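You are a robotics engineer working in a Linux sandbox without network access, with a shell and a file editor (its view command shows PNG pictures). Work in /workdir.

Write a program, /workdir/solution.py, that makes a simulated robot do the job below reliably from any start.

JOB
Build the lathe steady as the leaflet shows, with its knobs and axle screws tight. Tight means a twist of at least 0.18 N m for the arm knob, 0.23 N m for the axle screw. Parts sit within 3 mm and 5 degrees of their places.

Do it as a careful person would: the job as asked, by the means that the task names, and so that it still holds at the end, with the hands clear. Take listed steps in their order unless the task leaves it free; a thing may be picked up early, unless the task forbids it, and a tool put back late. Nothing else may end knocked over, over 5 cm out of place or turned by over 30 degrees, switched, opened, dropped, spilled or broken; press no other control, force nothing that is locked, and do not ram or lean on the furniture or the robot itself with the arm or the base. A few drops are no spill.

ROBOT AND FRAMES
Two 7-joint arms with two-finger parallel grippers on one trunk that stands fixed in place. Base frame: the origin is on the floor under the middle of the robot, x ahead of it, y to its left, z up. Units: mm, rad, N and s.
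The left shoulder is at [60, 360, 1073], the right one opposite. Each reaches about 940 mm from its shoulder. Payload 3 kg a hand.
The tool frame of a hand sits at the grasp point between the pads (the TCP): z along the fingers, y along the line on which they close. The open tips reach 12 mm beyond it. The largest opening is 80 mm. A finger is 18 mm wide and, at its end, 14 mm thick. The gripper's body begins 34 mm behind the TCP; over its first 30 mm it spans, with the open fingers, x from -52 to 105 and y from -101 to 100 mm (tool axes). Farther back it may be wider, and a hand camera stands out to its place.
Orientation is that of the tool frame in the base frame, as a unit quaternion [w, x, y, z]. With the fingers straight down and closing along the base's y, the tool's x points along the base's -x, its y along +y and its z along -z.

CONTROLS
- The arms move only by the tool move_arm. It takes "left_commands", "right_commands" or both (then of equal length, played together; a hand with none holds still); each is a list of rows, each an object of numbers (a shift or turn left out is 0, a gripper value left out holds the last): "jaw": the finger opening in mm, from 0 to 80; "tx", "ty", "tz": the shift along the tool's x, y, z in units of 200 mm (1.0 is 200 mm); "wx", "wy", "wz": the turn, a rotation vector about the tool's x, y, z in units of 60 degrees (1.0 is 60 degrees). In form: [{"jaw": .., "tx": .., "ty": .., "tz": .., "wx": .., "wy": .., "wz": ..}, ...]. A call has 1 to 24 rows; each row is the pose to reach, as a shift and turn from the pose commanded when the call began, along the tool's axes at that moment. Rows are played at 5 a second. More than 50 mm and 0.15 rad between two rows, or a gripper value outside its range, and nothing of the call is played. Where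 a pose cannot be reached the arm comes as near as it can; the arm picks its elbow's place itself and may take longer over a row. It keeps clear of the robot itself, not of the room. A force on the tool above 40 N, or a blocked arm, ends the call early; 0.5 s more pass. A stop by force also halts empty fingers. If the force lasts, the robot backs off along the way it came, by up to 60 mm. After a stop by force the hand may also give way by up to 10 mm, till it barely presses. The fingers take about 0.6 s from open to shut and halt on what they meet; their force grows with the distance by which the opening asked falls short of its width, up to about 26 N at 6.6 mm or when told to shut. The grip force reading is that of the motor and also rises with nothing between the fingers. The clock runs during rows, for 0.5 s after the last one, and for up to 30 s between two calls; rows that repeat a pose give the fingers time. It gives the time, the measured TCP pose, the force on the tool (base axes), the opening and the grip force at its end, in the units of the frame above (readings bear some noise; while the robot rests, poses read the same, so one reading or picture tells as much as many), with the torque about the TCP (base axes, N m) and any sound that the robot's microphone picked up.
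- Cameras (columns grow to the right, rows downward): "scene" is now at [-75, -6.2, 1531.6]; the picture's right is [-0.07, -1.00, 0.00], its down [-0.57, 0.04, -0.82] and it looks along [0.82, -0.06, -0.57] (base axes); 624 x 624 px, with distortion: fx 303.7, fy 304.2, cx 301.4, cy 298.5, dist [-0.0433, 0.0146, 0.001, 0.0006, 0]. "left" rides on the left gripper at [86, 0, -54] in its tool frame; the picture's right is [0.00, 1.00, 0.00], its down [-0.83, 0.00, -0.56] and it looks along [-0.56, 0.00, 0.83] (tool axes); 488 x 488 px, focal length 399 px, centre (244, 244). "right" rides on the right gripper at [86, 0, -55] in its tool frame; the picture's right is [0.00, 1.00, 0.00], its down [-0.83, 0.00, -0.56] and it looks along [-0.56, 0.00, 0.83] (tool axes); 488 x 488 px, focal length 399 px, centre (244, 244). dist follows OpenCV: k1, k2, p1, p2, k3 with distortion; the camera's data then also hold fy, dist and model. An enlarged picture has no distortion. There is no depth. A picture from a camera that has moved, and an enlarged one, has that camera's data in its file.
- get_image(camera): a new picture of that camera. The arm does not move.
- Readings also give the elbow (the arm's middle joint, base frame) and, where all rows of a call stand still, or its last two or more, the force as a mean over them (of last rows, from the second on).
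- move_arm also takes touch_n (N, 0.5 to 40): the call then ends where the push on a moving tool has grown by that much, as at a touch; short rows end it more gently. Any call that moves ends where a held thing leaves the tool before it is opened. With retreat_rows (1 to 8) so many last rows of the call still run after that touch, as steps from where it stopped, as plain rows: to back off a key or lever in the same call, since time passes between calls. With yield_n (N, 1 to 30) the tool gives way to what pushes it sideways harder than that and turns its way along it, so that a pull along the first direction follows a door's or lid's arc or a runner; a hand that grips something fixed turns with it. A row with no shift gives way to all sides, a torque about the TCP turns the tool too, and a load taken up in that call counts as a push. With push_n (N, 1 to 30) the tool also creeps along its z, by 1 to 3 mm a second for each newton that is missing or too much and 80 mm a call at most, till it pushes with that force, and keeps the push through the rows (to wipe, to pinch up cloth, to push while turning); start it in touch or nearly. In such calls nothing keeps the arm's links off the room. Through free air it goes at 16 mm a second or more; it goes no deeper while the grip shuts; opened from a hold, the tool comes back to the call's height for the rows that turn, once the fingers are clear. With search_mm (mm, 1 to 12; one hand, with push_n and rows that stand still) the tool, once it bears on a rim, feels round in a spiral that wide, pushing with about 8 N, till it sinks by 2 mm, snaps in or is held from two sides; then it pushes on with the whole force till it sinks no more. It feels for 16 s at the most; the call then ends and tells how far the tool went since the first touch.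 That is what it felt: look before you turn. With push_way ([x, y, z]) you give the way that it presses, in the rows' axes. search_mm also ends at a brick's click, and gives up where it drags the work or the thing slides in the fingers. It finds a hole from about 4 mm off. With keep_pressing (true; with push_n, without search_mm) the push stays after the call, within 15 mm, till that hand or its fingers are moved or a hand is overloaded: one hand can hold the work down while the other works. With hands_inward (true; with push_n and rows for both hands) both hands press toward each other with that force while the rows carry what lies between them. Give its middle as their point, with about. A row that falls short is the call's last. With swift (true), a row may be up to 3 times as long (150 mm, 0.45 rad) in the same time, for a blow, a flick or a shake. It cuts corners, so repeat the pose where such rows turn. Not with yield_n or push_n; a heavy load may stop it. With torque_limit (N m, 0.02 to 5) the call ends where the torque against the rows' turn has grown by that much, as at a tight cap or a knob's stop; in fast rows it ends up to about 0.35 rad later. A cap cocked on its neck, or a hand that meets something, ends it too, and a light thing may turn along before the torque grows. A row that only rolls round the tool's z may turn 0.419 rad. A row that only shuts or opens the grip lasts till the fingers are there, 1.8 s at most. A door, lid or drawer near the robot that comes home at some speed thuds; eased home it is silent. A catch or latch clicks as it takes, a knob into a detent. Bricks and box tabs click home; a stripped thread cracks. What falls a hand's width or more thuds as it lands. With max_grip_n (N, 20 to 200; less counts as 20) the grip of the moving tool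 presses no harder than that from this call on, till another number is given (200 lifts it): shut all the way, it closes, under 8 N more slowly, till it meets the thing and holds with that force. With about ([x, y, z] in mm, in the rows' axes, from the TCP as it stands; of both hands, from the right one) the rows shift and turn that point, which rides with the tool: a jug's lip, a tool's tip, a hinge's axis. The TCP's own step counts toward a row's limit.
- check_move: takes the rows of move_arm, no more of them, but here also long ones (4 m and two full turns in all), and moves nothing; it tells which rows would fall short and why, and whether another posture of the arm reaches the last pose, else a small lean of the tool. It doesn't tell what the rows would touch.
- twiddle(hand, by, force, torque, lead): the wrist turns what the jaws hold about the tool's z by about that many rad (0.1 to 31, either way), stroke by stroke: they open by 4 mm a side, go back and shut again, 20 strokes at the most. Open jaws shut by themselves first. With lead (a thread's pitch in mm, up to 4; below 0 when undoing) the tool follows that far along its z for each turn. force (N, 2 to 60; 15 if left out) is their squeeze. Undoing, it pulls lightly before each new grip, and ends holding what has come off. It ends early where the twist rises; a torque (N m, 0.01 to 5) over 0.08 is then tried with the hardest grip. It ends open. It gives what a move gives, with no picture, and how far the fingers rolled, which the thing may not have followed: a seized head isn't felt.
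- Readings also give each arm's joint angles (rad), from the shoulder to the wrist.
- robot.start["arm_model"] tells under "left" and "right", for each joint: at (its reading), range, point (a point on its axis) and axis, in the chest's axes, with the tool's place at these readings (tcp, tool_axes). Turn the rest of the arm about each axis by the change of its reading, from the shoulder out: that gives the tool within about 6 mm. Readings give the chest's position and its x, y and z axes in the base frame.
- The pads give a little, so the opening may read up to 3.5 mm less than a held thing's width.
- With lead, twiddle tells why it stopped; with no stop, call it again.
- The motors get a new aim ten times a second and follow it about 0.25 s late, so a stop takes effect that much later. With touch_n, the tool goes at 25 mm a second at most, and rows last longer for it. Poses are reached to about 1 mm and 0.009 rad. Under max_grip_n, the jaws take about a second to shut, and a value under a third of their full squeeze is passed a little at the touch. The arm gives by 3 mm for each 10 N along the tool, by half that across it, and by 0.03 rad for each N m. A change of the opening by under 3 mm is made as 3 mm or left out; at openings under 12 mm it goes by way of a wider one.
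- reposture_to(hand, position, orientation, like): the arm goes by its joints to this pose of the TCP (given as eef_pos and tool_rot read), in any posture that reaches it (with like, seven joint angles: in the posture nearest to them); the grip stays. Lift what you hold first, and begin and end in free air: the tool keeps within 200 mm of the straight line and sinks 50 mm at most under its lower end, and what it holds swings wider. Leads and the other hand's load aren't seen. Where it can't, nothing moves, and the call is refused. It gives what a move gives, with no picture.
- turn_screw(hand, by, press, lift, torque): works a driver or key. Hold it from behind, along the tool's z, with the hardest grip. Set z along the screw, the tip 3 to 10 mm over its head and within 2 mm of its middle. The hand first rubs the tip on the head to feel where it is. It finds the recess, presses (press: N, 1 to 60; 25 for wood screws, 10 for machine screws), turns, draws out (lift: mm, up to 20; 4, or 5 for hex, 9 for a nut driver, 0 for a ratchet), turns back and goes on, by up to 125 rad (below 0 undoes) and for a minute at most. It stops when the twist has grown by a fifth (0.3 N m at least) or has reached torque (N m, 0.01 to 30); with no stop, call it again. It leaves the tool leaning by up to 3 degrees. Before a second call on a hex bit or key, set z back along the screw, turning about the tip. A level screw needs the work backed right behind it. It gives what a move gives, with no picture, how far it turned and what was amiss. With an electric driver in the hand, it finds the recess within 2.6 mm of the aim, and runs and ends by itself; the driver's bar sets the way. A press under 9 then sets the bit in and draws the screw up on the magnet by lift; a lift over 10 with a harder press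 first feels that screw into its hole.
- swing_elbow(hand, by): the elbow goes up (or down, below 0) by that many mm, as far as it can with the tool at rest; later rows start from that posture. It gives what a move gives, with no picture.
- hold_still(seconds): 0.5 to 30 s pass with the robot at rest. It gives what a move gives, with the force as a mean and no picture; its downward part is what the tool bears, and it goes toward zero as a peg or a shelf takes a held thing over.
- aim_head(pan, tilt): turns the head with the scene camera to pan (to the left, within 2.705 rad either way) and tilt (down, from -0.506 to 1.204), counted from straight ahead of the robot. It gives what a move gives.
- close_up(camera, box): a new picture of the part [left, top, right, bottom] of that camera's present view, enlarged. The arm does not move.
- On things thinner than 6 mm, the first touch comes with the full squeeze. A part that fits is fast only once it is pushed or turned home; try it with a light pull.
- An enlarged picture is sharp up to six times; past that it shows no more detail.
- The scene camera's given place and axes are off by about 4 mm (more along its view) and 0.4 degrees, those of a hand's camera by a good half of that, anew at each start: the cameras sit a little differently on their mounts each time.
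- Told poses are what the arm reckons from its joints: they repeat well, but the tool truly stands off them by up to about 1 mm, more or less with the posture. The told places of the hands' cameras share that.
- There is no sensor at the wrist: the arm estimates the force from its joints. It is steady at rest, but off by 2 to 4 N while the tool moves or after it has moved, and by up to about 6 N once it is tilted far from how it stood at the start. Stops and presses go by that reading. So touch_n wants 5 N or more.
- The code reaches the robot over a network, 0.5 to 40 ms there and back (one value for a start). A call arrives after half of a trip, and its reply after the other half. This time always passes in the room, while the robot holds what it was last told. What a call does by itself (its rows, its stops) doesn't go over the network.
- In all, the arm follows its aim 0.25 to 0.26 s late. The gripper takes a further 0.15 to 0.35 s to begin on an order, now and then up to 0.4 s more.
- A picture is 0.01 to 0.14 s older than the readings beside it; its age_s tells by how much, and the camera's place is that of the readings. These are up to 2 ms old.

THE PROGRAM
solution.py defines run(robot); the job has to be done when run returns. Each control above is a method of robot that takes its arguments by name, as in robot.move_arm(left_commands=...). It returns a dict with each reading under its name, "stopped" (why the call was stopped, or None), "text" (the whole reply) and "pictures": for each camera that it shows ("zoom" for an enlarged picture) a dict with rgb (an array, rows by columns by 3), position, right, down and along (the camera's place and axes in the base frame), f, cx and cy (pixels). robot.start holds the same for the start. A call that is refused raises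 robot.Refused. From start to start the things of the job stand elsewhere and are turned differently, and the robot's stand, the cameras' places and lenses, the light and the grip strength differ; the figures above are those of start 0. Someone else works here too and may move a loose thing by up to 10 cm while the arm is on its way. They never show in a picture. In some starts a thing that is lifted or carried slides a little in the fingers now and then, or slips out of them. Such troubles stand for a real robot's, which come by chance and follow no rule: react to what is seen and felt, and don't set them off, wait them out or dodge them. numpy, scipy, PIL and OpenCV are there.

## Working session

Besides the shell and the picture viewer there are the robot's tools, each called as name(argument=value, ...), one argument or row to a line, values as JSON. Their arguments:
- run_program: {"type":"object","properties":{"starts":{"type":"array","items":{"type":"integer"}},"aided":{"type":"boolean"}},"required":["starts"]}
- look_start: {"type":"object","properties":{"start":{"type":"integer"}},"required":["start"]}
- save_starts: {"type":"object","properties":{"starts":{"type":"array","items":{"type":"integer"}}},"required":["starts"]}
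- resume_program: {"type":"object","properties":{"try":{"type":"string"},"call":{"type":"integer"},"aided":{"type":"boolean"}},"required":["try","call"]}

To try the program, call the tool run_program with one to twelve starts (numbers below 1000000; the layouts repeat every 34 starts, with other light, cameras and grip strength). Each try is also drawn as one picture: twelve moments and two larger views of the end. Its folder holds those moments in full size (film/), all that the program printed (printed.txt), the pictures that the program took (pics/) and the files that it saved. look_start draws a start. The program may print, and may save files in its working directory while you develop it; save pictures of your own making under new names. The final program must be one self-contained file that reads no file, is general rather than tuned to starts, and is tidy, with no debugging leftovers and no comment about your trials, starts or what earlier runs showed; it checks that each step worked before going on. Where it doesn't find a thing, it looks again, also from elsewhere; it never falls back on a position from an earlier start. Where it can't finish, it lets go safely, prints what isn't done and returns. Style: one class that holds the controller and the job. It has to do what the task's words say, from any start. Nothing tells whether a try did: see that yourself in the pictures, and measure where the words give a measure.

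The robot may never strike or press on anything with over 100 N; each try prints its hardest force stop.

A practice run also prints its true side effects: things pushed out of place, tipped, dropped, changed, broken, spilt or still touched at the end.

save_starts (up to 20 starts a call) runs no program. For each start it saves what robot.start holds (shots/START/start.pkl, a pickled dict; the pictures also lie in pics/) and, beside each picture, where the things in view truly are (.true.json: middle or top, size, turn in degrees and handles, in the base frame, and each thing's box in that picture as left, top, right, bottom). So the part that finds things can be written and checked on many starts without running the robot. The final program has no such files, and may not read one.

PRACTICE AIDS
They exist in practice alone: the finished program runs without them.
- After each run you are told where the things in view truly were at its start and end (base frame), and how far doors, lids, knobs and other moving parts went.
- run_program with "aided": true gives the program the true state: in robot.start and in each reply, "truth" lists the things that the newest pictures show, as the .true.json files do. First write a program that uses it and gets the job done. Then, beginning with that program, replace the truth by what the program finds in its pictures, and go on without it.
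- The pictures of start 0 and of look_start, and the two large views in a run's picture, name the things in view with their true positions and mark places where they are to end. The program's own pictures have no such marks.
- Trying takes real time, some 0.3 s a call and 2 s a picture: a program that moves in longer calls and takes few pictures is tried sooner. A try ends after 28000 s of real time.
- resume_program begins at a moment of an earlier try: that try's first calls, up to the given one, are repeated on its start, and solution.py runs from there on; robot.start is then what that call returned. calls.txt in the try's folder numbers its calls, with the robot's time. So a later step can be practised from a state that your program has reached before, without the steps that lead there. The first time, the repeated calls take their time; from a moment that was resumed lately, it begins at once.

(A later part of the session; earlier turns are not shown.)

```bash
cd /workdir && wc -l src/*.py && cat mk.sh && sed -n 1,420p src/g_ctrl.py
```

```text
   168 src/a_geo.py
    81 src/b_models.py
   248 src/c_fit.py
   111 src/d_space.py
   268 src/e_find.py
   309 src/f_plan.py
   912 src/g_ctrl.py
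  2097 total
cat src/[a-g]_*.py devtail.py $1 > solution.py


# ---------------------------------------------------------------- the robot at work

BENCH_LEVEL, SURVEY_HEIGHT, HOVER = 749.0, 1210.0, 55.0
PARKED = {hand: tool_pose([500, 420 * side, 1040], 0) for hand, side in SIDES.items()}
LOOKING_DOWN = np.array([[0, -1, 0], [-1, 0, 0], [0, 0, -1.0]])
STATIONS = (("left", 65), ("left", 260), ("left", 455), ("right", -520), ("right", -325), ("right", -130))
TILES = [[left, top, left + 174, top + 174] for top in (0, 174) for left in (70, 244)]
ROW_KEYS = ("tx", "ty", "tz", "wx", "wy", "wz")
ORDER = ("foot", "arm", "washer", "knob", "axle", "wheel", "screw")
THREAD_START = {"knob": 6.2, "screw": 4.5}
WIGGLE = ((1, 0), (2, 0), (2, 0), (0, 0), (-2, 0), (-2, 0), (-1, 2), (1, 2), (1, 0), (1, -2), (-1, -2), (0, 0), (0, 0), (0, 0))
PITCH, KNOB_TORQUE, SCREW_TORQUE, STROKE = 1.0, 0.3, 0.33, deg(300)


class Builder:
    """Drives the robot and keeps what is known about the bench. A step that goes wrong raises RuntimeError."""

    def __init__(self, robot):
        self.robot, self.state, self.cameras = robot, robot.start, {}
        for hand in HANDS:
            picture = robot.start["pictures"][hand]
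            left, _, right = np.linalg.svd(np.c_[picture["right"], picture["down"], picture["along"]])
            self.cameras[hand] = Bag(frame=inverse(self.tool(hand)) @ pose(picture["position"], left @ right),
                                     f=picture["f"], centre=np.array([picture["cx"], picture["cy"]]) - 0.5)
        self.bench = np.full(MAP_SIZE, BENCH_LEVEL + 130, np.float32)
        self.board = self.ring = self.home = self.key = self.held = self.attempt = self.unchecked = None
        self.loose, self.fitted, self.snug, self.tight, self.flops, self.unsure = [], {}, set(), set(), [], False

    # ------------------------------------------------------------ moving

    def call(self, control, **arguments):
        reply = getattr(self.robot, control)(**arguments)
        if "left_eef_pos" in reply:
            self.state = reply
        return reply

    def tool(self, hand):
        rotation = Rotation.from_quat(np.roll(self.state[hand + "_tool_rot"], -1))
        return pose(self.state[hand + "_eef_pos"], rotation.as_matrix())

    def jaw(self, hand):
        return self.state[hand + "_gripper_width"]

    def roll(self, hand):
        return self.state[hand + "_joint angles"][6]

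    def move(self, hand, rows, **options):
        """Plays rows. Gives the reason if they were cut short."""
        return self.call("move_arm", **{hand + "_commands": rows}, **options)["stopped"]

    def play(self, hand, frames, jaw=None, **options):
        """Moves a hand through poses. Gives the reason if it was stopped."""
        frames = [row for before, frame in zip([self.tool(hand), *frames], frames) for row in line(before, frame)]
        for first in range(0, len(frames), 24):
            steps = inverse(self.tool(hand)) @ np.array(frames[first:first + 24])
            rows = [dict(zip(ROW_KEYS, np.r_[step[:3, 3] / 200, turn_vector(step[:3, :3]) / deg(60)].tolist()),
                         **({} if jaw is None else {"jaw": float(jaw)})) for step in steps]
            stopped = self.move(hand, rows, **options)
            if stopped:
                return stopped
        return None

    def glide(self, hand, target, step=45.0, settle=0, **options):
        """Moves a hand in a straight line, in rows of at most `step`, and rests there for `settle` rows."""
        return self.play(hand, line(self.tool(hand), target, step) + [target] * settle, **options)

    def set_jaw(self, hand, opening):
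        self.move(hand, [{"jaw": float(opening)}] * 2)

    def lower(self, hand, target, touch=10.0, stages=((25, 15), (8, 4), (0, 1.5)), up=UP):
        """Goes down to a pose in stages (height, step), which evens out the arm's errors.

        Gives the height at which the tool ends, which is more than zero after a touch.
        """
        for height, step in stages:
            if self.glide(hand, shifted(target, up * height), step, touch_n=touch):
                break
        return (self.tool(hand) - target)[:3, 3] @ up

    def withdraw(self, hand, height=HOVER, up=UP):
        """Goes straight up: slowly at first, and at rest in the end."""
        start = self.tool(hand)
        heights = [*np.arange(4, 13, 4), *np.linspace(12, height, int(height / 20) + 2)[1:], height, height]
        return self.play(hand, [shifted(start, up * rise) for rise in heights])

    def tangled(self, hand):
        """Whether an arm's joints stand otherwise than they would with the elbow up."""
        return abs(self.roll(hand) - posture(hand, self.tool(hand))[2]) > 0.4

    def untangle(self, hand):
        """Brings an arm that has run into its joint limits back to the posture in which it began."""
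        if self.tangled(hand) or not np.isfinite(strain(hand, self.tool(hand))):
            self.glide(hand, shifted(self.tool(hand), UP * max(0, BENCH_LEVEL + 260 - self.tool(hand)[2, 3])))
            self.call("reposture_to", hand=hand, position=PARKED[hand][:3, 3].tolist(),
                      orientation=np.roll(Rotation.from_matrix(PARKED[hand][:3, :3]).as_quat(), 1).tolist(),
                      like=self.robot.start[hand + "_joint angles"])

    def travel(self, hand, target, jaw=None):
        """Takes a hand to a pose, over everything that stands in between. The other hand makes room."""
        other = HANDS[hand == "left"]
        if target is not PARKED[hand] and np.linalg.norm((self.tool(other) - PARKED[other])[:3, 3]) > 30:
            self.travel(other, PARKED[other])
        if self.tangled(hand):
            self.call("swing_elbow", hand=hand, by=300)
        start, body = self.tool(hand), [HAND, fingers(0, np.ceil(max(self.jaw(hand), jaw or 0)), 9)]
        if self.holds(hand):
            body.append(apply(self.held.part, MODELS[self.held.kind].skin))
        floor = np.maximum(widen(self.heights(), 10), BENCH_LEVEL + 20)
        for level in np.arange(min(start[2, 3], target[2, 3]), 1200, 15):
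            first, last = (shifted(frame, UP * max(0, level - frame[2, 3])) for frame in (start, target))
            path = sweep(hand, first, last, self.roll(hand))
            if headroom(floor, path, np.vstack(body)).min() > 10:
                break
        else:
            first, last = start, target
            path = sweep(hand, first, last, self.roll(hand))
        stopped = first[2, 3] > start[2, 3] and self.glide(hand, first)
        stopped = stopped or self.play(hand, [*path[4::4], last, last], jaw)
        stopped = stopped or last[2, 3] > target[2, 3] and self.glide(hand, target, settle=2)
        miss = inverse(self.tool(hand)) @ target
        if stopped or np.linalg.norm(miss[:3, 3]) > 8 or np.linalg.norm(turn_vector(miss[:3, :3])) > 0.08:
            raise RuntimeError(f"the {hand} hand did not get where it was sent ({stopped or 'out of reach'})")

    # ------------------------------------------------------------ what stands where

    def holds(self, hand):
        return self.held is not None and self.held.hand == hand

    def ground(self):
        """Height map of all that a loose part can lie on."""
        return self.bench if self.board is None else build_up(self.bench, solids_of(self.steady()))

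    def steady(self):
        """The ring and the parts on it."""
        return [Bag(kind="ring", pose=self.ring)] + [Bag(kind=kind, pose=self.ring @ frame)
                                                     for (kind, _), frame in self.fitted.items()]

    def heights(self, *without):
        """Height map of everything but these things and what is held."""
        skipped = {id(thing) for thing in (*without, self.held and self.held.thing, None)}
        return build_up(self.ground(), solids_of(thing for thing in [*self.loose, self.key] if id(thing) not in skipped))

    def forget(self, thing):
        self.loose = [other for other in self.loose if other is not thing]

    def bias(self, tools):
        """A cost for tool poses like those that have failed."""
        return sum(6.0 * ((np.linalg.norm((tools - flop)[:, :3, 3], axis=1) < 20)
                          & (np.linalg.norm((tools - flop)[:, :3, :3], axis=(1, 2)) < 0.45)) for flop in self.flops)

    # ------------------------------------------------------------ looking

    def look(self, hand, box=None, screen=None):
        """A shot from a hand's camera, of its whole view or of a box in it."""
        reply = self.call("close_up", camera=hand, box=box) if box else self.call("get_image", camera=hand)
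        picture, tool = reply["pictures"]["zoom" if box else hand], self.tool(hand)
        blinds = finger_blocks(self.jaw(hand))
        if self.holds(hand):
            blinds += [placed(self.held.part, solid) for solid in MODELS[self.held.kind].solids]
        image = np.asarray(picture["rgb"], np.float32)
        return Bag(frame=tool @ self.cameras[hand].frame, f=picture["f"], image=image, size=np.array(image.shape[1::-1]),
                   centre=np.array([picture["cx"], picture["cy"]]) - 0.5, tool=tool, jaw=self.jaw(hand),
                   blinds=[placed(tool, solid) for solid in blinds], screen=screen)

    def box_around(self, hand, point, radius):
        """The box in a hand's view around a point that is given in the tool's frame."""
        camera = self.cameras[hand]
        side = int(2 * camera.centre[0] + 1)
        half = int(np.clip(radius * scale_at(camera, point), side / 12, side / 2))
        middle = np.clip(project(camera, point), half, side - half).astype(int)
        return [*(middle - half).tolist(), *(middle + half).tolist()]

    def look_down_from(self, hand, x, y):
        """Holds a hand's camera high over a place, looking straight down and turned no more than the wrist needs."""
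        tools = np.array([pose([x, y, SURVEY_HEIGHT], turn(UP * yaw) @ LOOKING_DOWN) @ inverse(self.cameras[hand].frame)
                          for yaw in deg([0, 8, -8, 16, -16, 24, -24, 32, -32])])
        self.travel(hand, tools[np.isfinite(strain(hand, tools)).argmax()], 80)

    def seek_ring(self):
        """Finds the ring anywhere on the bench."""
        for hand, x, y in (("right", 690, -100), ("left", 690, 100), ("right", 690, -300), ("left", 620, 0)):
            self.look_down_from(hand, x, y)
            found = find_ring(self.look(hand), assembly(self.fitted), BENCH_LEVEL)
            if found.match > 0.45:
                self.ring = found.pose if self.board is None else shifted(found.pose, UP * (self.ring - found.pose)[2, 3])
                return
        raise RuntimeError("the ring is not in sight")

    def calibrate(self, hand):
        """Measures how a camera sits on its hand, from two opposite views of the ring."""
        outward = (self.ring[:3, 3] - SHOULDERS[hand]) * [1, 1, 0]
        spot, fits = self.ring[:3, 3] + UP * 190 - unit(outward) * max(0, np.linalg.norm(outward) - 750), []
        for yaw, jaw in ((90, 70), (-90, 20)):
            self.travel(hand, tool_pose(spot, bearing(outward) + SIDES[hand] * deg(yaw)), jaw)
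            shot, found = self.look(hand), Bag(pose=self.ring)
            for reach in (8, 2):
                found = fit([shot], MODELS["ring"].layers, found.pose, [4, 4, 4, 0.01, 0.01, 0.01], reach)
            if found.match < 0.45:
                raise RuntimeError("the ring is not where it was seen")
            fits.append(found)
        result = calibrate(fits, self.cameras[hand].frame)
        if np.linalg.norm((result.mount - self.cameras[hand].frame)[:3, 3]) > 10:
            raise RuntimeError(f"the {hand} camera could not be calibrated")
        self.cameras[hand].frame = result.mount
        self.ring = level_pose(result.ring[:3, 3], bearing(result.ring[:3, 0]))

    def tour(self, stations, shift=(0, 0)):
        """Enlarged shots straight down from stations along the bench."""
        found = []
        for hand, y in stations:
            self.look_down_from(hand, self.home[0, 3] - 80 + shift[0], self.home[1, 3] + 12 + y + shift[1])
            found.append([self.look(hand, box) for box in TILES])
        return found

    def stations_near(self, *frames):
        return [(hand, y) for hand, y in STATIONS if any(abs(self.home[1, 3] + 12 + y - frame[1, 3]) < 190 for frame in frames)]

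    def get_bearings(self):
        """Calibrates the cameras and finds the ring, the board, the key and the loose parts."""
        self.seek_ring()
        for hand in ("right", "left"):
            self.calibrate(hand)
        self.home = self.ring
        stations = self.tour(STATIONS)
        tiles = sum(stations, [])
        board = fit(tiles, MODELS["board"].layers, self.ring @ level_pose([-12.5, 0, 0], np.pi / 2), [8, 8, 0, 0, 0, 0.02], 8,
                    slack=SLACK).pose
        self.board, self.bench = board, bench_heights(board)
        stand = board @ level_pose(KEY_BLOCK * [1, 1, 0] + UP * 2, np.pi / 2)
        self.key = Bag(kind="key", pose=fit_key(tiles, board, stand).pose, stowed=True)
        self.bench = build_up(self.bench, [solid for view in self.take_stock(stations) for solid in cloth_solids(view)])

    def take_stock(self, stations):
        """Checks the loose parts that these shots show and looks for those that are missing. Gives the plan views."""
        tiles, ground = sum(stations, []), self.ground()
        screen, relief = build_up(ground, solids_of([self.key])), terrain(ground)
        for tile in tiles:
            tile.screen, tile.tones = screen, tones(tile, ground, self.board[2, 3])
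        views = [mosaic(shots, self.board[2, 3] + 6) for shots in stations]
        for thing in list(self.loose):
            if any(in_view(tile, centre_of(thing), -1) for tile in tiles):
                seen = examine(thing.kind, facing(tiles, centre_of(thing)), thing.pose, relief, 4)
                self.forget(thing)
                self.loose += [seen] * (seen.merit > 0.55)
        fixed = [placed(self.board, solid) for solid in MODELS["board"].solids[1:]] + solids_of([self.key, *self.steady()])
        fixed = [solid for solid in fixed if not getattr(solid, "bore", 0)]
        for kind in COUNTS:
            if self.missing(kind):
                self.loose += find_parts(kind, self.missing(kind), tiles, views, relief, fixed + solids_of(self.loose))
        return views

    def missing(self, kind):
        return COUNTS[kind] - sum(thing.kind == kind for thing in self.loose + self.steady())

    def search_for(self, kind):
        """Looks the bench over, from more and more places, till a loose part of a kind is known."""
        for shift in ((0, 0), (-70, 95), (60, -60)):
            if not any(thing.kind == kind for thing in self.loose):
                self.take_stock(self.tour(STATIONS, shift))
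        if not any(thing.kind == kind for thing in self.loose):
            raise RuntimeError(f"no {kind} is in sight")

    def sight_ring(self, hand):
        """The fit of the ring, which may have been dragged or turned, from where a hand is."""
        shot, layers, doubt = self.look(hand, screen=self.heights()), assembly(self.fitted), [3, 3, 0.1, 0, 0, 0.03]
        best = fit([shot], layers, self.ring, doubt, 4)
        for guess in level_guesses(shot, layers, self.ring, self.tool(hand)[:3, 3]) if best.match < 0.8 else []:
            found = fit([shot], layers, guess, doubt, 4)
            best = found if found.match > best.match + 0.04 else best
        return Bag(pose=best.pose, match=best.match, shot=shot)

    def see_ring(self, hand):
        """Corrects the ring's pose from where a hand is. Gives the shot."""
        found = self.sight_ring(hand)
        if found.match < 0.45:
            raise RuntimeError("the ring is not where it was")
        self.ring = found.pose
        return found.shot

    def see_seated(self, hand, kind, index):
        """Corrects the poses of the ring and of a part on it from where a hand is. Gives whether the part is there."""
        shot, shape = self.see_ring(hand), MODELS[kind]
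        others = {key: frame for key, frame in self.fitted.items() if key != (kind, index)}
        shot.screen = build_up(self.bench, solids_of(Bag(kind=key[0], pose=self.ring @ frame) for key, frame in others.items()
                                                     if key[1] != index))
        expected = self.seat_in(shot, kind, index) @ self.fitted[kind, index]
        doubt = [0.5, 0.5, 2, 0, 0, 0.15] if kind in THREAD_START else [3, 3, 0.1, 0, 0, 0.1]
        starts = {"knob": [level_pose(UP * z, deg(spin)) for spin in (0, 20, 40) for z in (0, 3)],
                  "arm": [pose([x, 0, 0]) for x in (0, -6, 6)]}.get(kind, [np.eye(4)])
        found = max((fit([shot], shape.layers, expected @ start, doubt, 3, shape.middle) for start in starts),
                    key=lambda found: found.match)
        offset = (inverse(expected) @ found.pose)[:3, 3]
        if found.match < 0.45 or np.hypot(offset[0] * (kind != "arm"), offset[1]) > 2:
            return False
        if kind in ("arm", *THREAD_START):
            moved = self.fitted[kind, index] @ inverse(expected) @ found.pose
            self.fitted[kind, index] = moved if kind == "arm" else level_pose(
                np.r_[self.fitted[kind, index][:2, 3], moved[2, 3]], bearing(moved[:3, 0]))
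        return True

    def seat_in(self, shot, kind, index):
        """The ring's pose as the surroundings of one seat show it."""
        focus = (*seat_of(kind, index, self.fitted)[:2, 3], 60 if kind in BARS else 30)
        found = fit([shot], assembly(self.fitted), self.ring, [0.7, 0.7, 0, 0, 0, 0], 1.5, focus=focus)
        return found.pose if found.match > 0.5 and found.seen > 30 else self.ring

    def see_loose(self, hand, thing):
        """Corrects a loose part's pose from where a hand is, unless it is hidden from there."""
        kind, ground = thing.kind, self.ground()
        shot, relief = self.look(hand, screen=self.heights(thing)), terrain(ground)
        if in_sight(shot, apply(thing.pose, MODELS[kind].skin)).mean() < 0.3:
            return
        shot.tones = tones(shot, ground, self.board[2, 3])
        seen = examine(kind, [shot], thing.pose, relief, 5)
        if seen.merit < 0.6:
            rotations = attitudes(kind, [0] if kind in (*DISCS, "knob") else [], 20) + [thing.pose[:3, :3]]
            seen = max(seen, identify(kind, [shot], centre_of(thing), rotations, relief), key=lambda found: found.merit)
        if seen.merit < 0.3:
            self.forget(thing)
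            raise RuntimeError(f"the {kind} is not where it was")
        thing.pose = seen.pose

    def see_held(self):
        """Checks the grip and measures how the part lies in the fingers, in which it may have slid or swung."""
        held = self.check_grip()
        shape, grasped = MODELS[held.kind], apply(inverse(held.part), UP * 5)
        size = np.ptp(shape.skin, axis=0).max()
        shot = self.look(held.hand, self.box_around(held.hand, apply(held.part, shape.middle), 10 + size / 2))
        shot.frame, shot.blinds = self.cameras[held.hand].frame, finger_blocks(shot.jaw)
        best = fit([shot], shape.layers, held.part, held.doubt, 4, grasped)
        swings = {"key": sorted(range(-75, 76, 15), key=abs), "screw": ()}.get(held.kind, (0, 12, -12))
        for angle, slide in product(swings, (0, 6)):
            if best.match < 0.6:
                start = turned(shifted(held.part, UP * slide), [0, deg(angle), 0], UP * 5)
                found = fit([shot], shape.layers, start, [3, 0.3, 3, 0.01, 0.12, 0.01], 4 + size / 15, grasped)
                best = found if found.match > max(best.match + 0.15, 0.6) and found.seen > 40 else best
        if best.match > 0.4:
            held.part = best.pose

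    # ------------------------------------------------------------ taking and setting down

    def check_grip(self):
        held = self.held
        if not max(1.5, held.width - 5) < self.jaw(held.hand) < held.width + 1.2:
            self.held = None
            self.set_jaw(held.hand, max(held.opening, self.jaw(held.hand)))
            raise RuntimeError(f"the {held.kind} is not in the fingers")
        return held

    def seize(self, thing, stance, tool, up=UP):
        """Goes down to a tool pose and closes the fingers on a thing."""
        hand, grip = stance.hand, stance.grip
        if self.lower(hand, tool, up=up) > 2.5:
            raise RuntimeError(f"the hand was stopped on its way down to the {thing.kind}")
        self.set_jaw(hand, 0)
        self.held = Bag(thing=thing, kind=thing.kind, hand=hand, part=grip.part, width=grip.width, opening=stance.opening,
                        doubt=grip.doubt, origin=Bag(hand=hand, grip=grip, tool=tool, opening=stance.opening))
        self.check_grip()

    def release(self, opening, up=UP):
        """Lets go and draws back."""
        hand, self.held = self.held.hand, None
        self.set_jaw(hand, opening)
        if self.withdraw(hand, up=up):
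            raise RuntimeError("the hand was caught as it drew back")

    def pick(self, thing, stance):
        """Lifts a loose part. Does not, and gives False, if a closer look shows that it lies too differently."""
        hand, kind, self.attempt = stance.hand, thing.kind, stance.tool
        self.travel(hand, shifted(stance.tool, UP * HOVER), stance.opening)
        self.see_loose(hand, thing)
        tool = nearest_twin(kind, thing.pose, stance.tool @ stance.grip.part) @ stance.grip.tool
        if np.abs(apply(tool, fingers(0, 40, 99)) - apply(stance.tool, fingers(0, 40, 99))).max() > 1.5:
            cost, opening = tightness(margins(self.heights(thing)), tool[None], stance.grip.width)
            if not np.isfinite(cost[0] + strain(hand, tool)) or angle_between(tool[:3, 2], stance.tool[:3, 2]) > 0.2:
                return False
            stance.opening = opening[0]
        if abs(stance.opening - self.jaw(hand)) > 2 or np.linalg.norm((tool - stance.tool)[:3]) > 4:
            self.travel(hand, shifted(tool, UP * HOVER), stance.opening)
        self.seize(thing, stance, tool)
        if self.withdraw(hand):
            raise RuntimeError(f"the {kind} did not come away")
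        self.check_grip()
        return True

    def set_down(self, stance):
        """Sets the held part down on the bench."""
        held, rest, self.attempt = self.held, stance.tool @ stance.grip.part, stance.tool
        self.travel(held.hand, shifted(stance.tool, UP * HOVER))
        self.see_held()
        height = self.lower(held.hand, rest @ inverse(held.part), 8.0)
        if height > 6 and stance is not held.origin:
            raise RuntimeError(f"the place for the {held.kind} is not free")
        held.thing.pose = lowered(held.kind, self.tool(held.hand) @ held.part, terrain(self.ground()))
        self.release(stance.opening)

    def push(self, thing, push):
        """Pushes a loose part along with the shut fingers and looks where it ends."""
        hand, before, self.attempt = push.hand, centre_of(thing), push.tool
        self.travel(hand, shifted(push.tool, UP * HOVER), 0)
        self.see_loose(hand, thing)
        if np.linalg.norm(centre_of(thing) - before) < 3:
            if self.lower(hand, push.tool, 8.0) > 1.5:
                raise RuntimeError(f"the hand was stopped on its way down beside the {thing.kind}")
            self.glide(hand, push.end, 4, touch_n=10)
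            self.glide(hand, shifted(self.tool(hand), unit((push.tool - push.end)[:3, 3]) * 6))
            self.withdraw(hand)
            self.flops.append(push.tool)
            self.take_stock(self.tour(self.stations_near(push.end)))

    def shift(self, plan):
        """Brings a loose part to another place on the bench."""
        if hasattr(plan, "push"):
            self.push(plan.thing, plan.push)
        elif self.pick(plan.thing, plan.pick):
            self.set_down(plan.put)

    # ------------------------------------------------------------ choosing what to do
```

```bash
cd /workdir && sed -n 420,912p src/g_ctrl.py | cut -c1-220 | head -260
```

```text
    # ------------------------------------------------------------ choosing what to do

    def picks(self, thing, choices, room, hands=HANDS):
        """The ways to take a thing with one of some grips, for each hand that has any."""
        found = {hand: stances(hand, twins(thing.kind, thing.pose), choices, room, 0.0, self.bias) for hand in hands}
        return {hand: picks for hand, picks in found.items() if picks}

    def pick_cost(self, thing, choices, room, hands=HANDS):
        return min((pick.cost + pick.grip.cost for picks in self.picks(thing, choices, room, hands).values()
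                    for pick in picks.values()), default=np.inf)

    def plan_direct(self, thing, goals, room):
        """The best plan that takes a thing with one grip to one of the goals, which are stances by hand."""
        return cheapest(plan for goal in goals for hand, puts in goal.items()
                        for picks in self.picks(thing, [put.grip for put in puts.values()], room, [hand]).values()
                        for plan in pairings(picks, puts))

    def plan_detour(self, thing, tilt, sequel, hands=HANDS, reach=800, keep_out=()):
        """The best plan that sets a thing down within reach of one of the hands. sequel(thing, room) is the cost from there."""
        heights = self.heights(thing)
        room = margins(heights)
        picks = {hand: varied(own) for hand, own in self.picks(thing, grips(thing.kind), room).items()}
        if not picks:
            return None

        def rank(middles):
            spans = [np.min([np.hypot(*(middles - SHOULDERS[hand])[:, :2].T) for hand in group], 0) for group in (picks, hands)]
            return (sum(np.where(span < reach, (np.maximum(span - 620, 0) / 180) ** 2, np.inf) for span in spans)
                    + np.linalg.norm(middles - centre_of(thing), axis=1) / 400
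                    + 2.0 * (apply(inverse(self.board), middles)[:, 0] < -150))

        rests = resting_places(thing.kind, tilt, self.board, build_up(heights, keep_out), rank)
        ample = margins(widen(heights, 2))
        plan = plan_setting_down(thing.kind, picks, rests, room, self.bias, lambda rest: sequel(Bag(kind=thing.kind, pose=rest), ample))
        return plan and Bag(**vars(plan), thing=thing, index=None)

    def plan_clearing(self, thing, keep_out):
        """A plan that takes a thing out of some solids."""
        plans = (self.plan_detour(thing, tilt, lambda *_: 0.0, keep_out=keep_out) for tilt in REST_TILTS[thing.kind])
        return next(filter(None, plans), None)

    def plans_to_free(self, thing):
        """Plans that make a thing easier to take: its neighbours are moved away, or it is pushed out of its corner."""
        def distance(other):
            return np.linalg.norm(centre_of(other) - centre_of(thing))

        room, choices = margins(self.heights(thing)), grips(thing.kind)
        neighbours = sorted((other for other in self.loose if 0 < distance(other) < 130), key=distance)
        clearings = (self.plan_clearing(other, [cylinder(130, 0, 2000, centre_of(thing)[:2])]) for other in neighbours)
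        if self.pick_cost(thing, choices, margins(self.heights(*self.loose))) < self.pick_cost(thing, choices, room):
            yield from clearings
        push = plan_push(thing, room, self.bias, lambda frame: self.pick_cost(Bag(kind=thing.kind, pose=frame), choices, room))
        yield push and Bag(thing=thing, push=push, index=None)
        yield from clearings

    def plans(self, kind):
        """Moves toward mounting a part, the most direct first: to its seat `index` or, with none, to a better place."""
        things, room = [thing for thing in self.loose if thing.kind == kind], margins(self.heights())
        goals = {index: {hand: stances(hand, twins(kind, self.ring @ seat_of(kind, index, self.fitted)), grips(kind, True),
                                       room, None, self.bias) for hand in HANDS}
                 for index in range(COUNTS[kind]) if (kind, index) not in self.fitted}
        hands = [hand for hand in HANDS if any(goal[hand] for goal in goals.values())]
        if not hands:
            raise RuntimeError(f"the seat of the {kind} is out of reach")
        options, rooms = {index: [] for index in goals}, [margins(self.heights(thing)) for thing in things]
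        for (thing, room), (index, goal) in product(zip(things, rooms), goals.items()):
            plan = self.plan_direct(thing, [goal], room)
            options[index] += [Bag(**vars(plan), thing=thing, index=index)] if plan else []
        yield cheapest(min(filter(None, options.values()), key=len, default=[]))

        def mounting(thing, room):
            return getattr(self.plan_direct(thing, goals.values(), room), "cost", np.inf)

        def handing_over(thing, room):
            return self.pick_cost(thing, grips(kind), room, hands)

        def standing_up(thing, room):
            return self.pick_cost(thing, [grip for grip in grips(kind) if grip.across and -64 < grip.family[0] <= 0], room, hands)

        yield cheapest(filter(None, [self.plan_detour(thing, REST_TILTS[kind][0], mounting, hands) for thing in things]))
        for thing, room in zip(things, rooms):
            if handing_over(thing, room) == np.inf:
                yield self.plan_detour(thing, REST_TILTS[kind][0], handing_over, hands, 900)
            if kind in ("axle", "knob"):
                yield self.plan_detour(thing, 99 if kind == "axle" else 90, standing_up, hands)
        for thing in things:
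            yield from self.plans_to_free(thing)

    def plan(self, kind):
        plan = next(filter(None, self.plans(kind)), None)
        if not plan:
            raise RuntimeError(f"no {kind} can be taken as it lies")
        return plan

    # ------------------------------------------------------------ mounting

    def add(self, kind):
        """Mounts one more part of a kind."""
        for _ in range(10):
            self.place_ring()
            self.search_for(kind)
            plan = self.plan(kind)
            if plan.index is None:
                self.shift(plan)
            elif self.pick(plan.thing, plan.pick):
                self.mount(plan.index, plan.put)
                return
        raise RuntimeError(f"no {kind} could be brought to its seat")

    def mount(self, index, stance):
        """Puts the held part on its seat, lets go and checks it."""
        held, self.attempt = self.held, stance.tool
        hand, kind, rise = held.hand, held.kind, max(stance.grip.rise, THREAD_START.get(held.kind, 0.0))
        hover = shifted(stance.tool, UP * (HOLDS[kind].entry - stance.grip.rise + 35))
        if kind in BARS:  # a bar hides its own seat, which is therefore seen from one side
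            hover = min((hover @ pose([0, side, 0]) for side in (55, -55)), key=lambda tool: posture(hand, tool)[0])
        for _ in range(3):
            self.travel(hand, hover)
            self.see_held()
            seat = self.seat_in(self.see_ring(hand), kind, index) @ seat_of(kind, index, self.fitted)
            frame = nearest_twin(kind, seat, stance.tool @ held.part)
            if self.insert(hand, shifted(frame, UP * rise) @ inverse(held.part), HOLDS[kind].entry - rise, kind):
                break
            self.withdraw(hand, hover[2, 3] - self.tool(hand)[2, 3])
        else:
            raise RuntimeError(f"the {kind} would not go on its seat")
        if kind == "knob":
            self.stroke(hand, push_n=5)
        self.forget(held.thing)
        seat = shifted(seat_of(kind, index, self.fitted), UP * THREAD_START.get(kind, 0.0))
        self.fitted[kind, index] = nearest_twin(kind, seat, inverse(self.ring) @ self.tool(hand) @ held.part)
        self.unchecked = hand, kind, index
        self.release(stance.opening)
        self.confirm(*self.unchecked)

    def insert(self, hand, target, depth, kind):
        """Lowers the held part through the last `depth` mm of its way, feeling for the opening. Gives whether it is home."""
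        stages = ((depth + 14, 12), (depth + 3, 4), (-0.5, 1.5))
        if kind == "screw":
            sideways = heading(bearing(target[:3, 2]))
            for offset in (0, 2, -2, 4, -4):
                if self.lower(hand, shifted(target, sideways * offset), 6.0, stages[offset != 0:]) < depth - 4:
                    return True
                self.glide(hand, shifted(self.tool(hand), UP * 10), 5)
            return False
        height, push = self.lower(hand, target, 8.0, stages), 15 if kind == "foot" else 8
        if max(2.2, depth - 3) < height < depth + 3:
            self.move(hand, [{}] * 3, push_n=push, search_mm=3)
        elif 1.2 < height < depth - 3:
            self.move(hand, [{"ty": side / 200, "wz": angle / 60} for side, angle in WIGGLE], push_n=push)
        return (self.tool(hand) - target)[2, 3] < 2.2

    def confirm(self, hand, kind, index):
        """Looks, if need be from several sides, whether a part sits on its seat."""
        above = apply(self.ring @ self.fitted[kind, index], UP * (MODELS[kind].height + 60))
        there = np.linalg.norm(self.tool(hand)[:3, 3] - above) < 70 and self.see_seated(hand, kind, index)
        for yaw in deg([45, -45, 110, -110]):
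            tool = tool_pose(above, bearing(above - SHOULDERS[hand]) + yaw)
            if not there and np.isfinite(strain(hand, tool)):
                self.travel(hand, tool, 70)
                there = self.see_seated(hand, kind, index)
        self.unchecked = None
        if not there:
            del self.fitted[kind, index]
            self.snug.discard((kind, index))
            self.tight.discard((kind, index))
            raise RuntimeError(f"the {kind} does not sit on its seat")

    def grip_seated(self, kind, index, choices):
        """Closes a hand on a part that sits on the ring. Gives the stance."""
        thing = Bag(kind=kind, pose=self.ring @ self.fitted[kind, index])
        others = [other for other in self.steady() if not np.array_equal(other.pose, thing.pose)]
        room = margins(build_up(self.bench, solids_of(others + self.loose)))
        stance = cheapest(pick for picks in self.picks(thing, choices, room).values() for pick in picks.values())
        if not stance:
            raise RuntimeError(f"the {kind} on the ring is out of reach")
        self.travel(stance.hand, shifted(stance.tool, UP * HOVER), stance.opening)
        self.confirm(stance.hand, kind, index)
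        frame = nearest_twin(kind, self.ring @ self.fitted[kind, index], stance.tool @ stance.grip.part)
        if np.linalg.norm((self.tool(stance.hand) - stance.tool)[:3, :3]) > 0.1:
            self.travel(stance.hand, shifted(stance.tool, UP * HOVER), stance.opening)
        self.seize(thing, stance, frame @ stance.grip.tool)
        self.held = None
        return stance

    def slot_offset(self, index):
        """How far an arm stands along its slot from where it belongs."""
        return (inverse(seat_of("arm", index, self.fitted)) @ self.fitted["arm", index])[0, 3]

    def centre_arm(self, index):
        """Slides an arm along its slot till the stud is in the middle."""
        stance = self.grip_seated("arm", index, grips("arm", True))
        way = -self.slot_offset(index) * (self.ring @ self.fitted["arm", index])[:3, 0]
        self.lower(stance.hand, shifted(self.tool(stance.hand), way), 8.0, ((2, 1), (0, 0.7)))
        self.fitted["arm", index] = seat_of("arm", index, self.fitted)
        self.set_jaw(stance.hand, stance.opening)
        self.withdraw(stance.hand)
        self.confirm(stance.hand, "arm", index)

    # ------------------------------------------------------------ tightening

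    def stroke(self, hand, step=0.4, **options):
        """Turns what a hand grips clockwise for as far as the wrist goes. Gives the reason if it was stopped."""
        angle = max(0.05, SIDES[hand] * (self.roll(hand) - ROLL_MIDDLE) + STROKE / 2)
        turns = np.linspace(0, angle, min(24, int(np.ceil(angle / step))) + 1)[1:]
        rows = [{"wz": float(a / deg(60)), "tz": float(PITCH * a / (2 * np.pi) / 200)} for a in turns]
        return self.move(hand, rows, **options)

    def wind_back(self, stance, spot):
        """Lets go, turns the wrist back by whole sixths of a turn and grips again with the tool at a spot."""
        hand = stance.hand
        self.set_jaw(hand, stance.opening)
        back = deg(60) * np.floor((ROLL_RANGE - 0.1 - SIDES[hand] * (self.roll(hand) - ROLL_MIDDLE)) / deg(60))
        yaw = attitude(self.tool(hand))[0]
        self.move(hand, [{"wz": float(-a / deg(60))} for a in np.linspace(0, back, int(back / 0.4) + 2)[1:]])
        self.glide(hand, tool_pose(spot, yaw + back))
        self.set_jaw(hand, 0)

    def tighten_knob(self, index):
        """Runs a knob down in long strokes till the twist rises, then has it drawn tight."""
        seat = seat_of("knob", index, self.fitted)
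        stance = self.grip_seated("knob", index, grips("knob", True)[:1])
        hand, rise, tight = stance.hand, (self.fitted["knob", index] - seat)[2, 3], False
        try:
            for _ in range(16):
                before = self.roll(hand)
                stopped = self.stroke(hand, 0.4 if rise > 2 else 0.25, torque_limit=0.26 if rise > 2 else 0.18)
                rise = max(0.0, rise - PITCH * abs(self.roll(hand) - before) / (2 * np.pi))
                if stopped:
                    reply = self.call("twiddle", hand=hand, by=0.8, torque=KNOB_TORQUE, lead=PITCH)
                    tight = "torque asked" in (reply["stopped"] or "")
                    if tight:
                        break
                self.wind_back(stance, apply(self.ring @ seat, stance.grip.tool[:3, 3] + UP * rise))
        finally:
            self.fitted["knob", index] = shifted(seat, UP * rise * (not tight))
            self.set_jaw(hand, stance.opening)
            self.withdraw(hand)
        if not tight:
            raise RuntimeError("the knob did not draw tight")
        self.tight.add(("knob", index))
        self.confirm(hand, "knob", index)
        if (self.fitted["knob", index] - seat)[2, 3] > 2.5:
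            self.tight.remove(("knob", index))
            raise RuntimeError("the knob is not down on its washer")

    def start_screw(self, index):
        """Runs a screw in between the fingertips, leaving its last turn to the key."""
        seat = seat_of("screw", index, self.fitted)
        stance = self.grip_seated("screw", index, [head_grip()])
        hand, rise = stance.hand, (self.fitted["screw", index] - seat)[2, 3]
        self.snug.add(("screw", index))
        for count in range(5):
            if count:
                self.wind_back(stance, apply(self.ring @ seat, stance.grip.tool[:3, 3] + UP * rise))
            before = self.roll(hand)
            stopped = self.stroke(hand, **({"torque_limit": 0.26} if count else {"push_n": 5}))
            rise = max(0.0, rise - PITCH * abs(self.roll(hand) - before) / (2 * np.pi))
            if stopped or rise < PITCH:
                break
```

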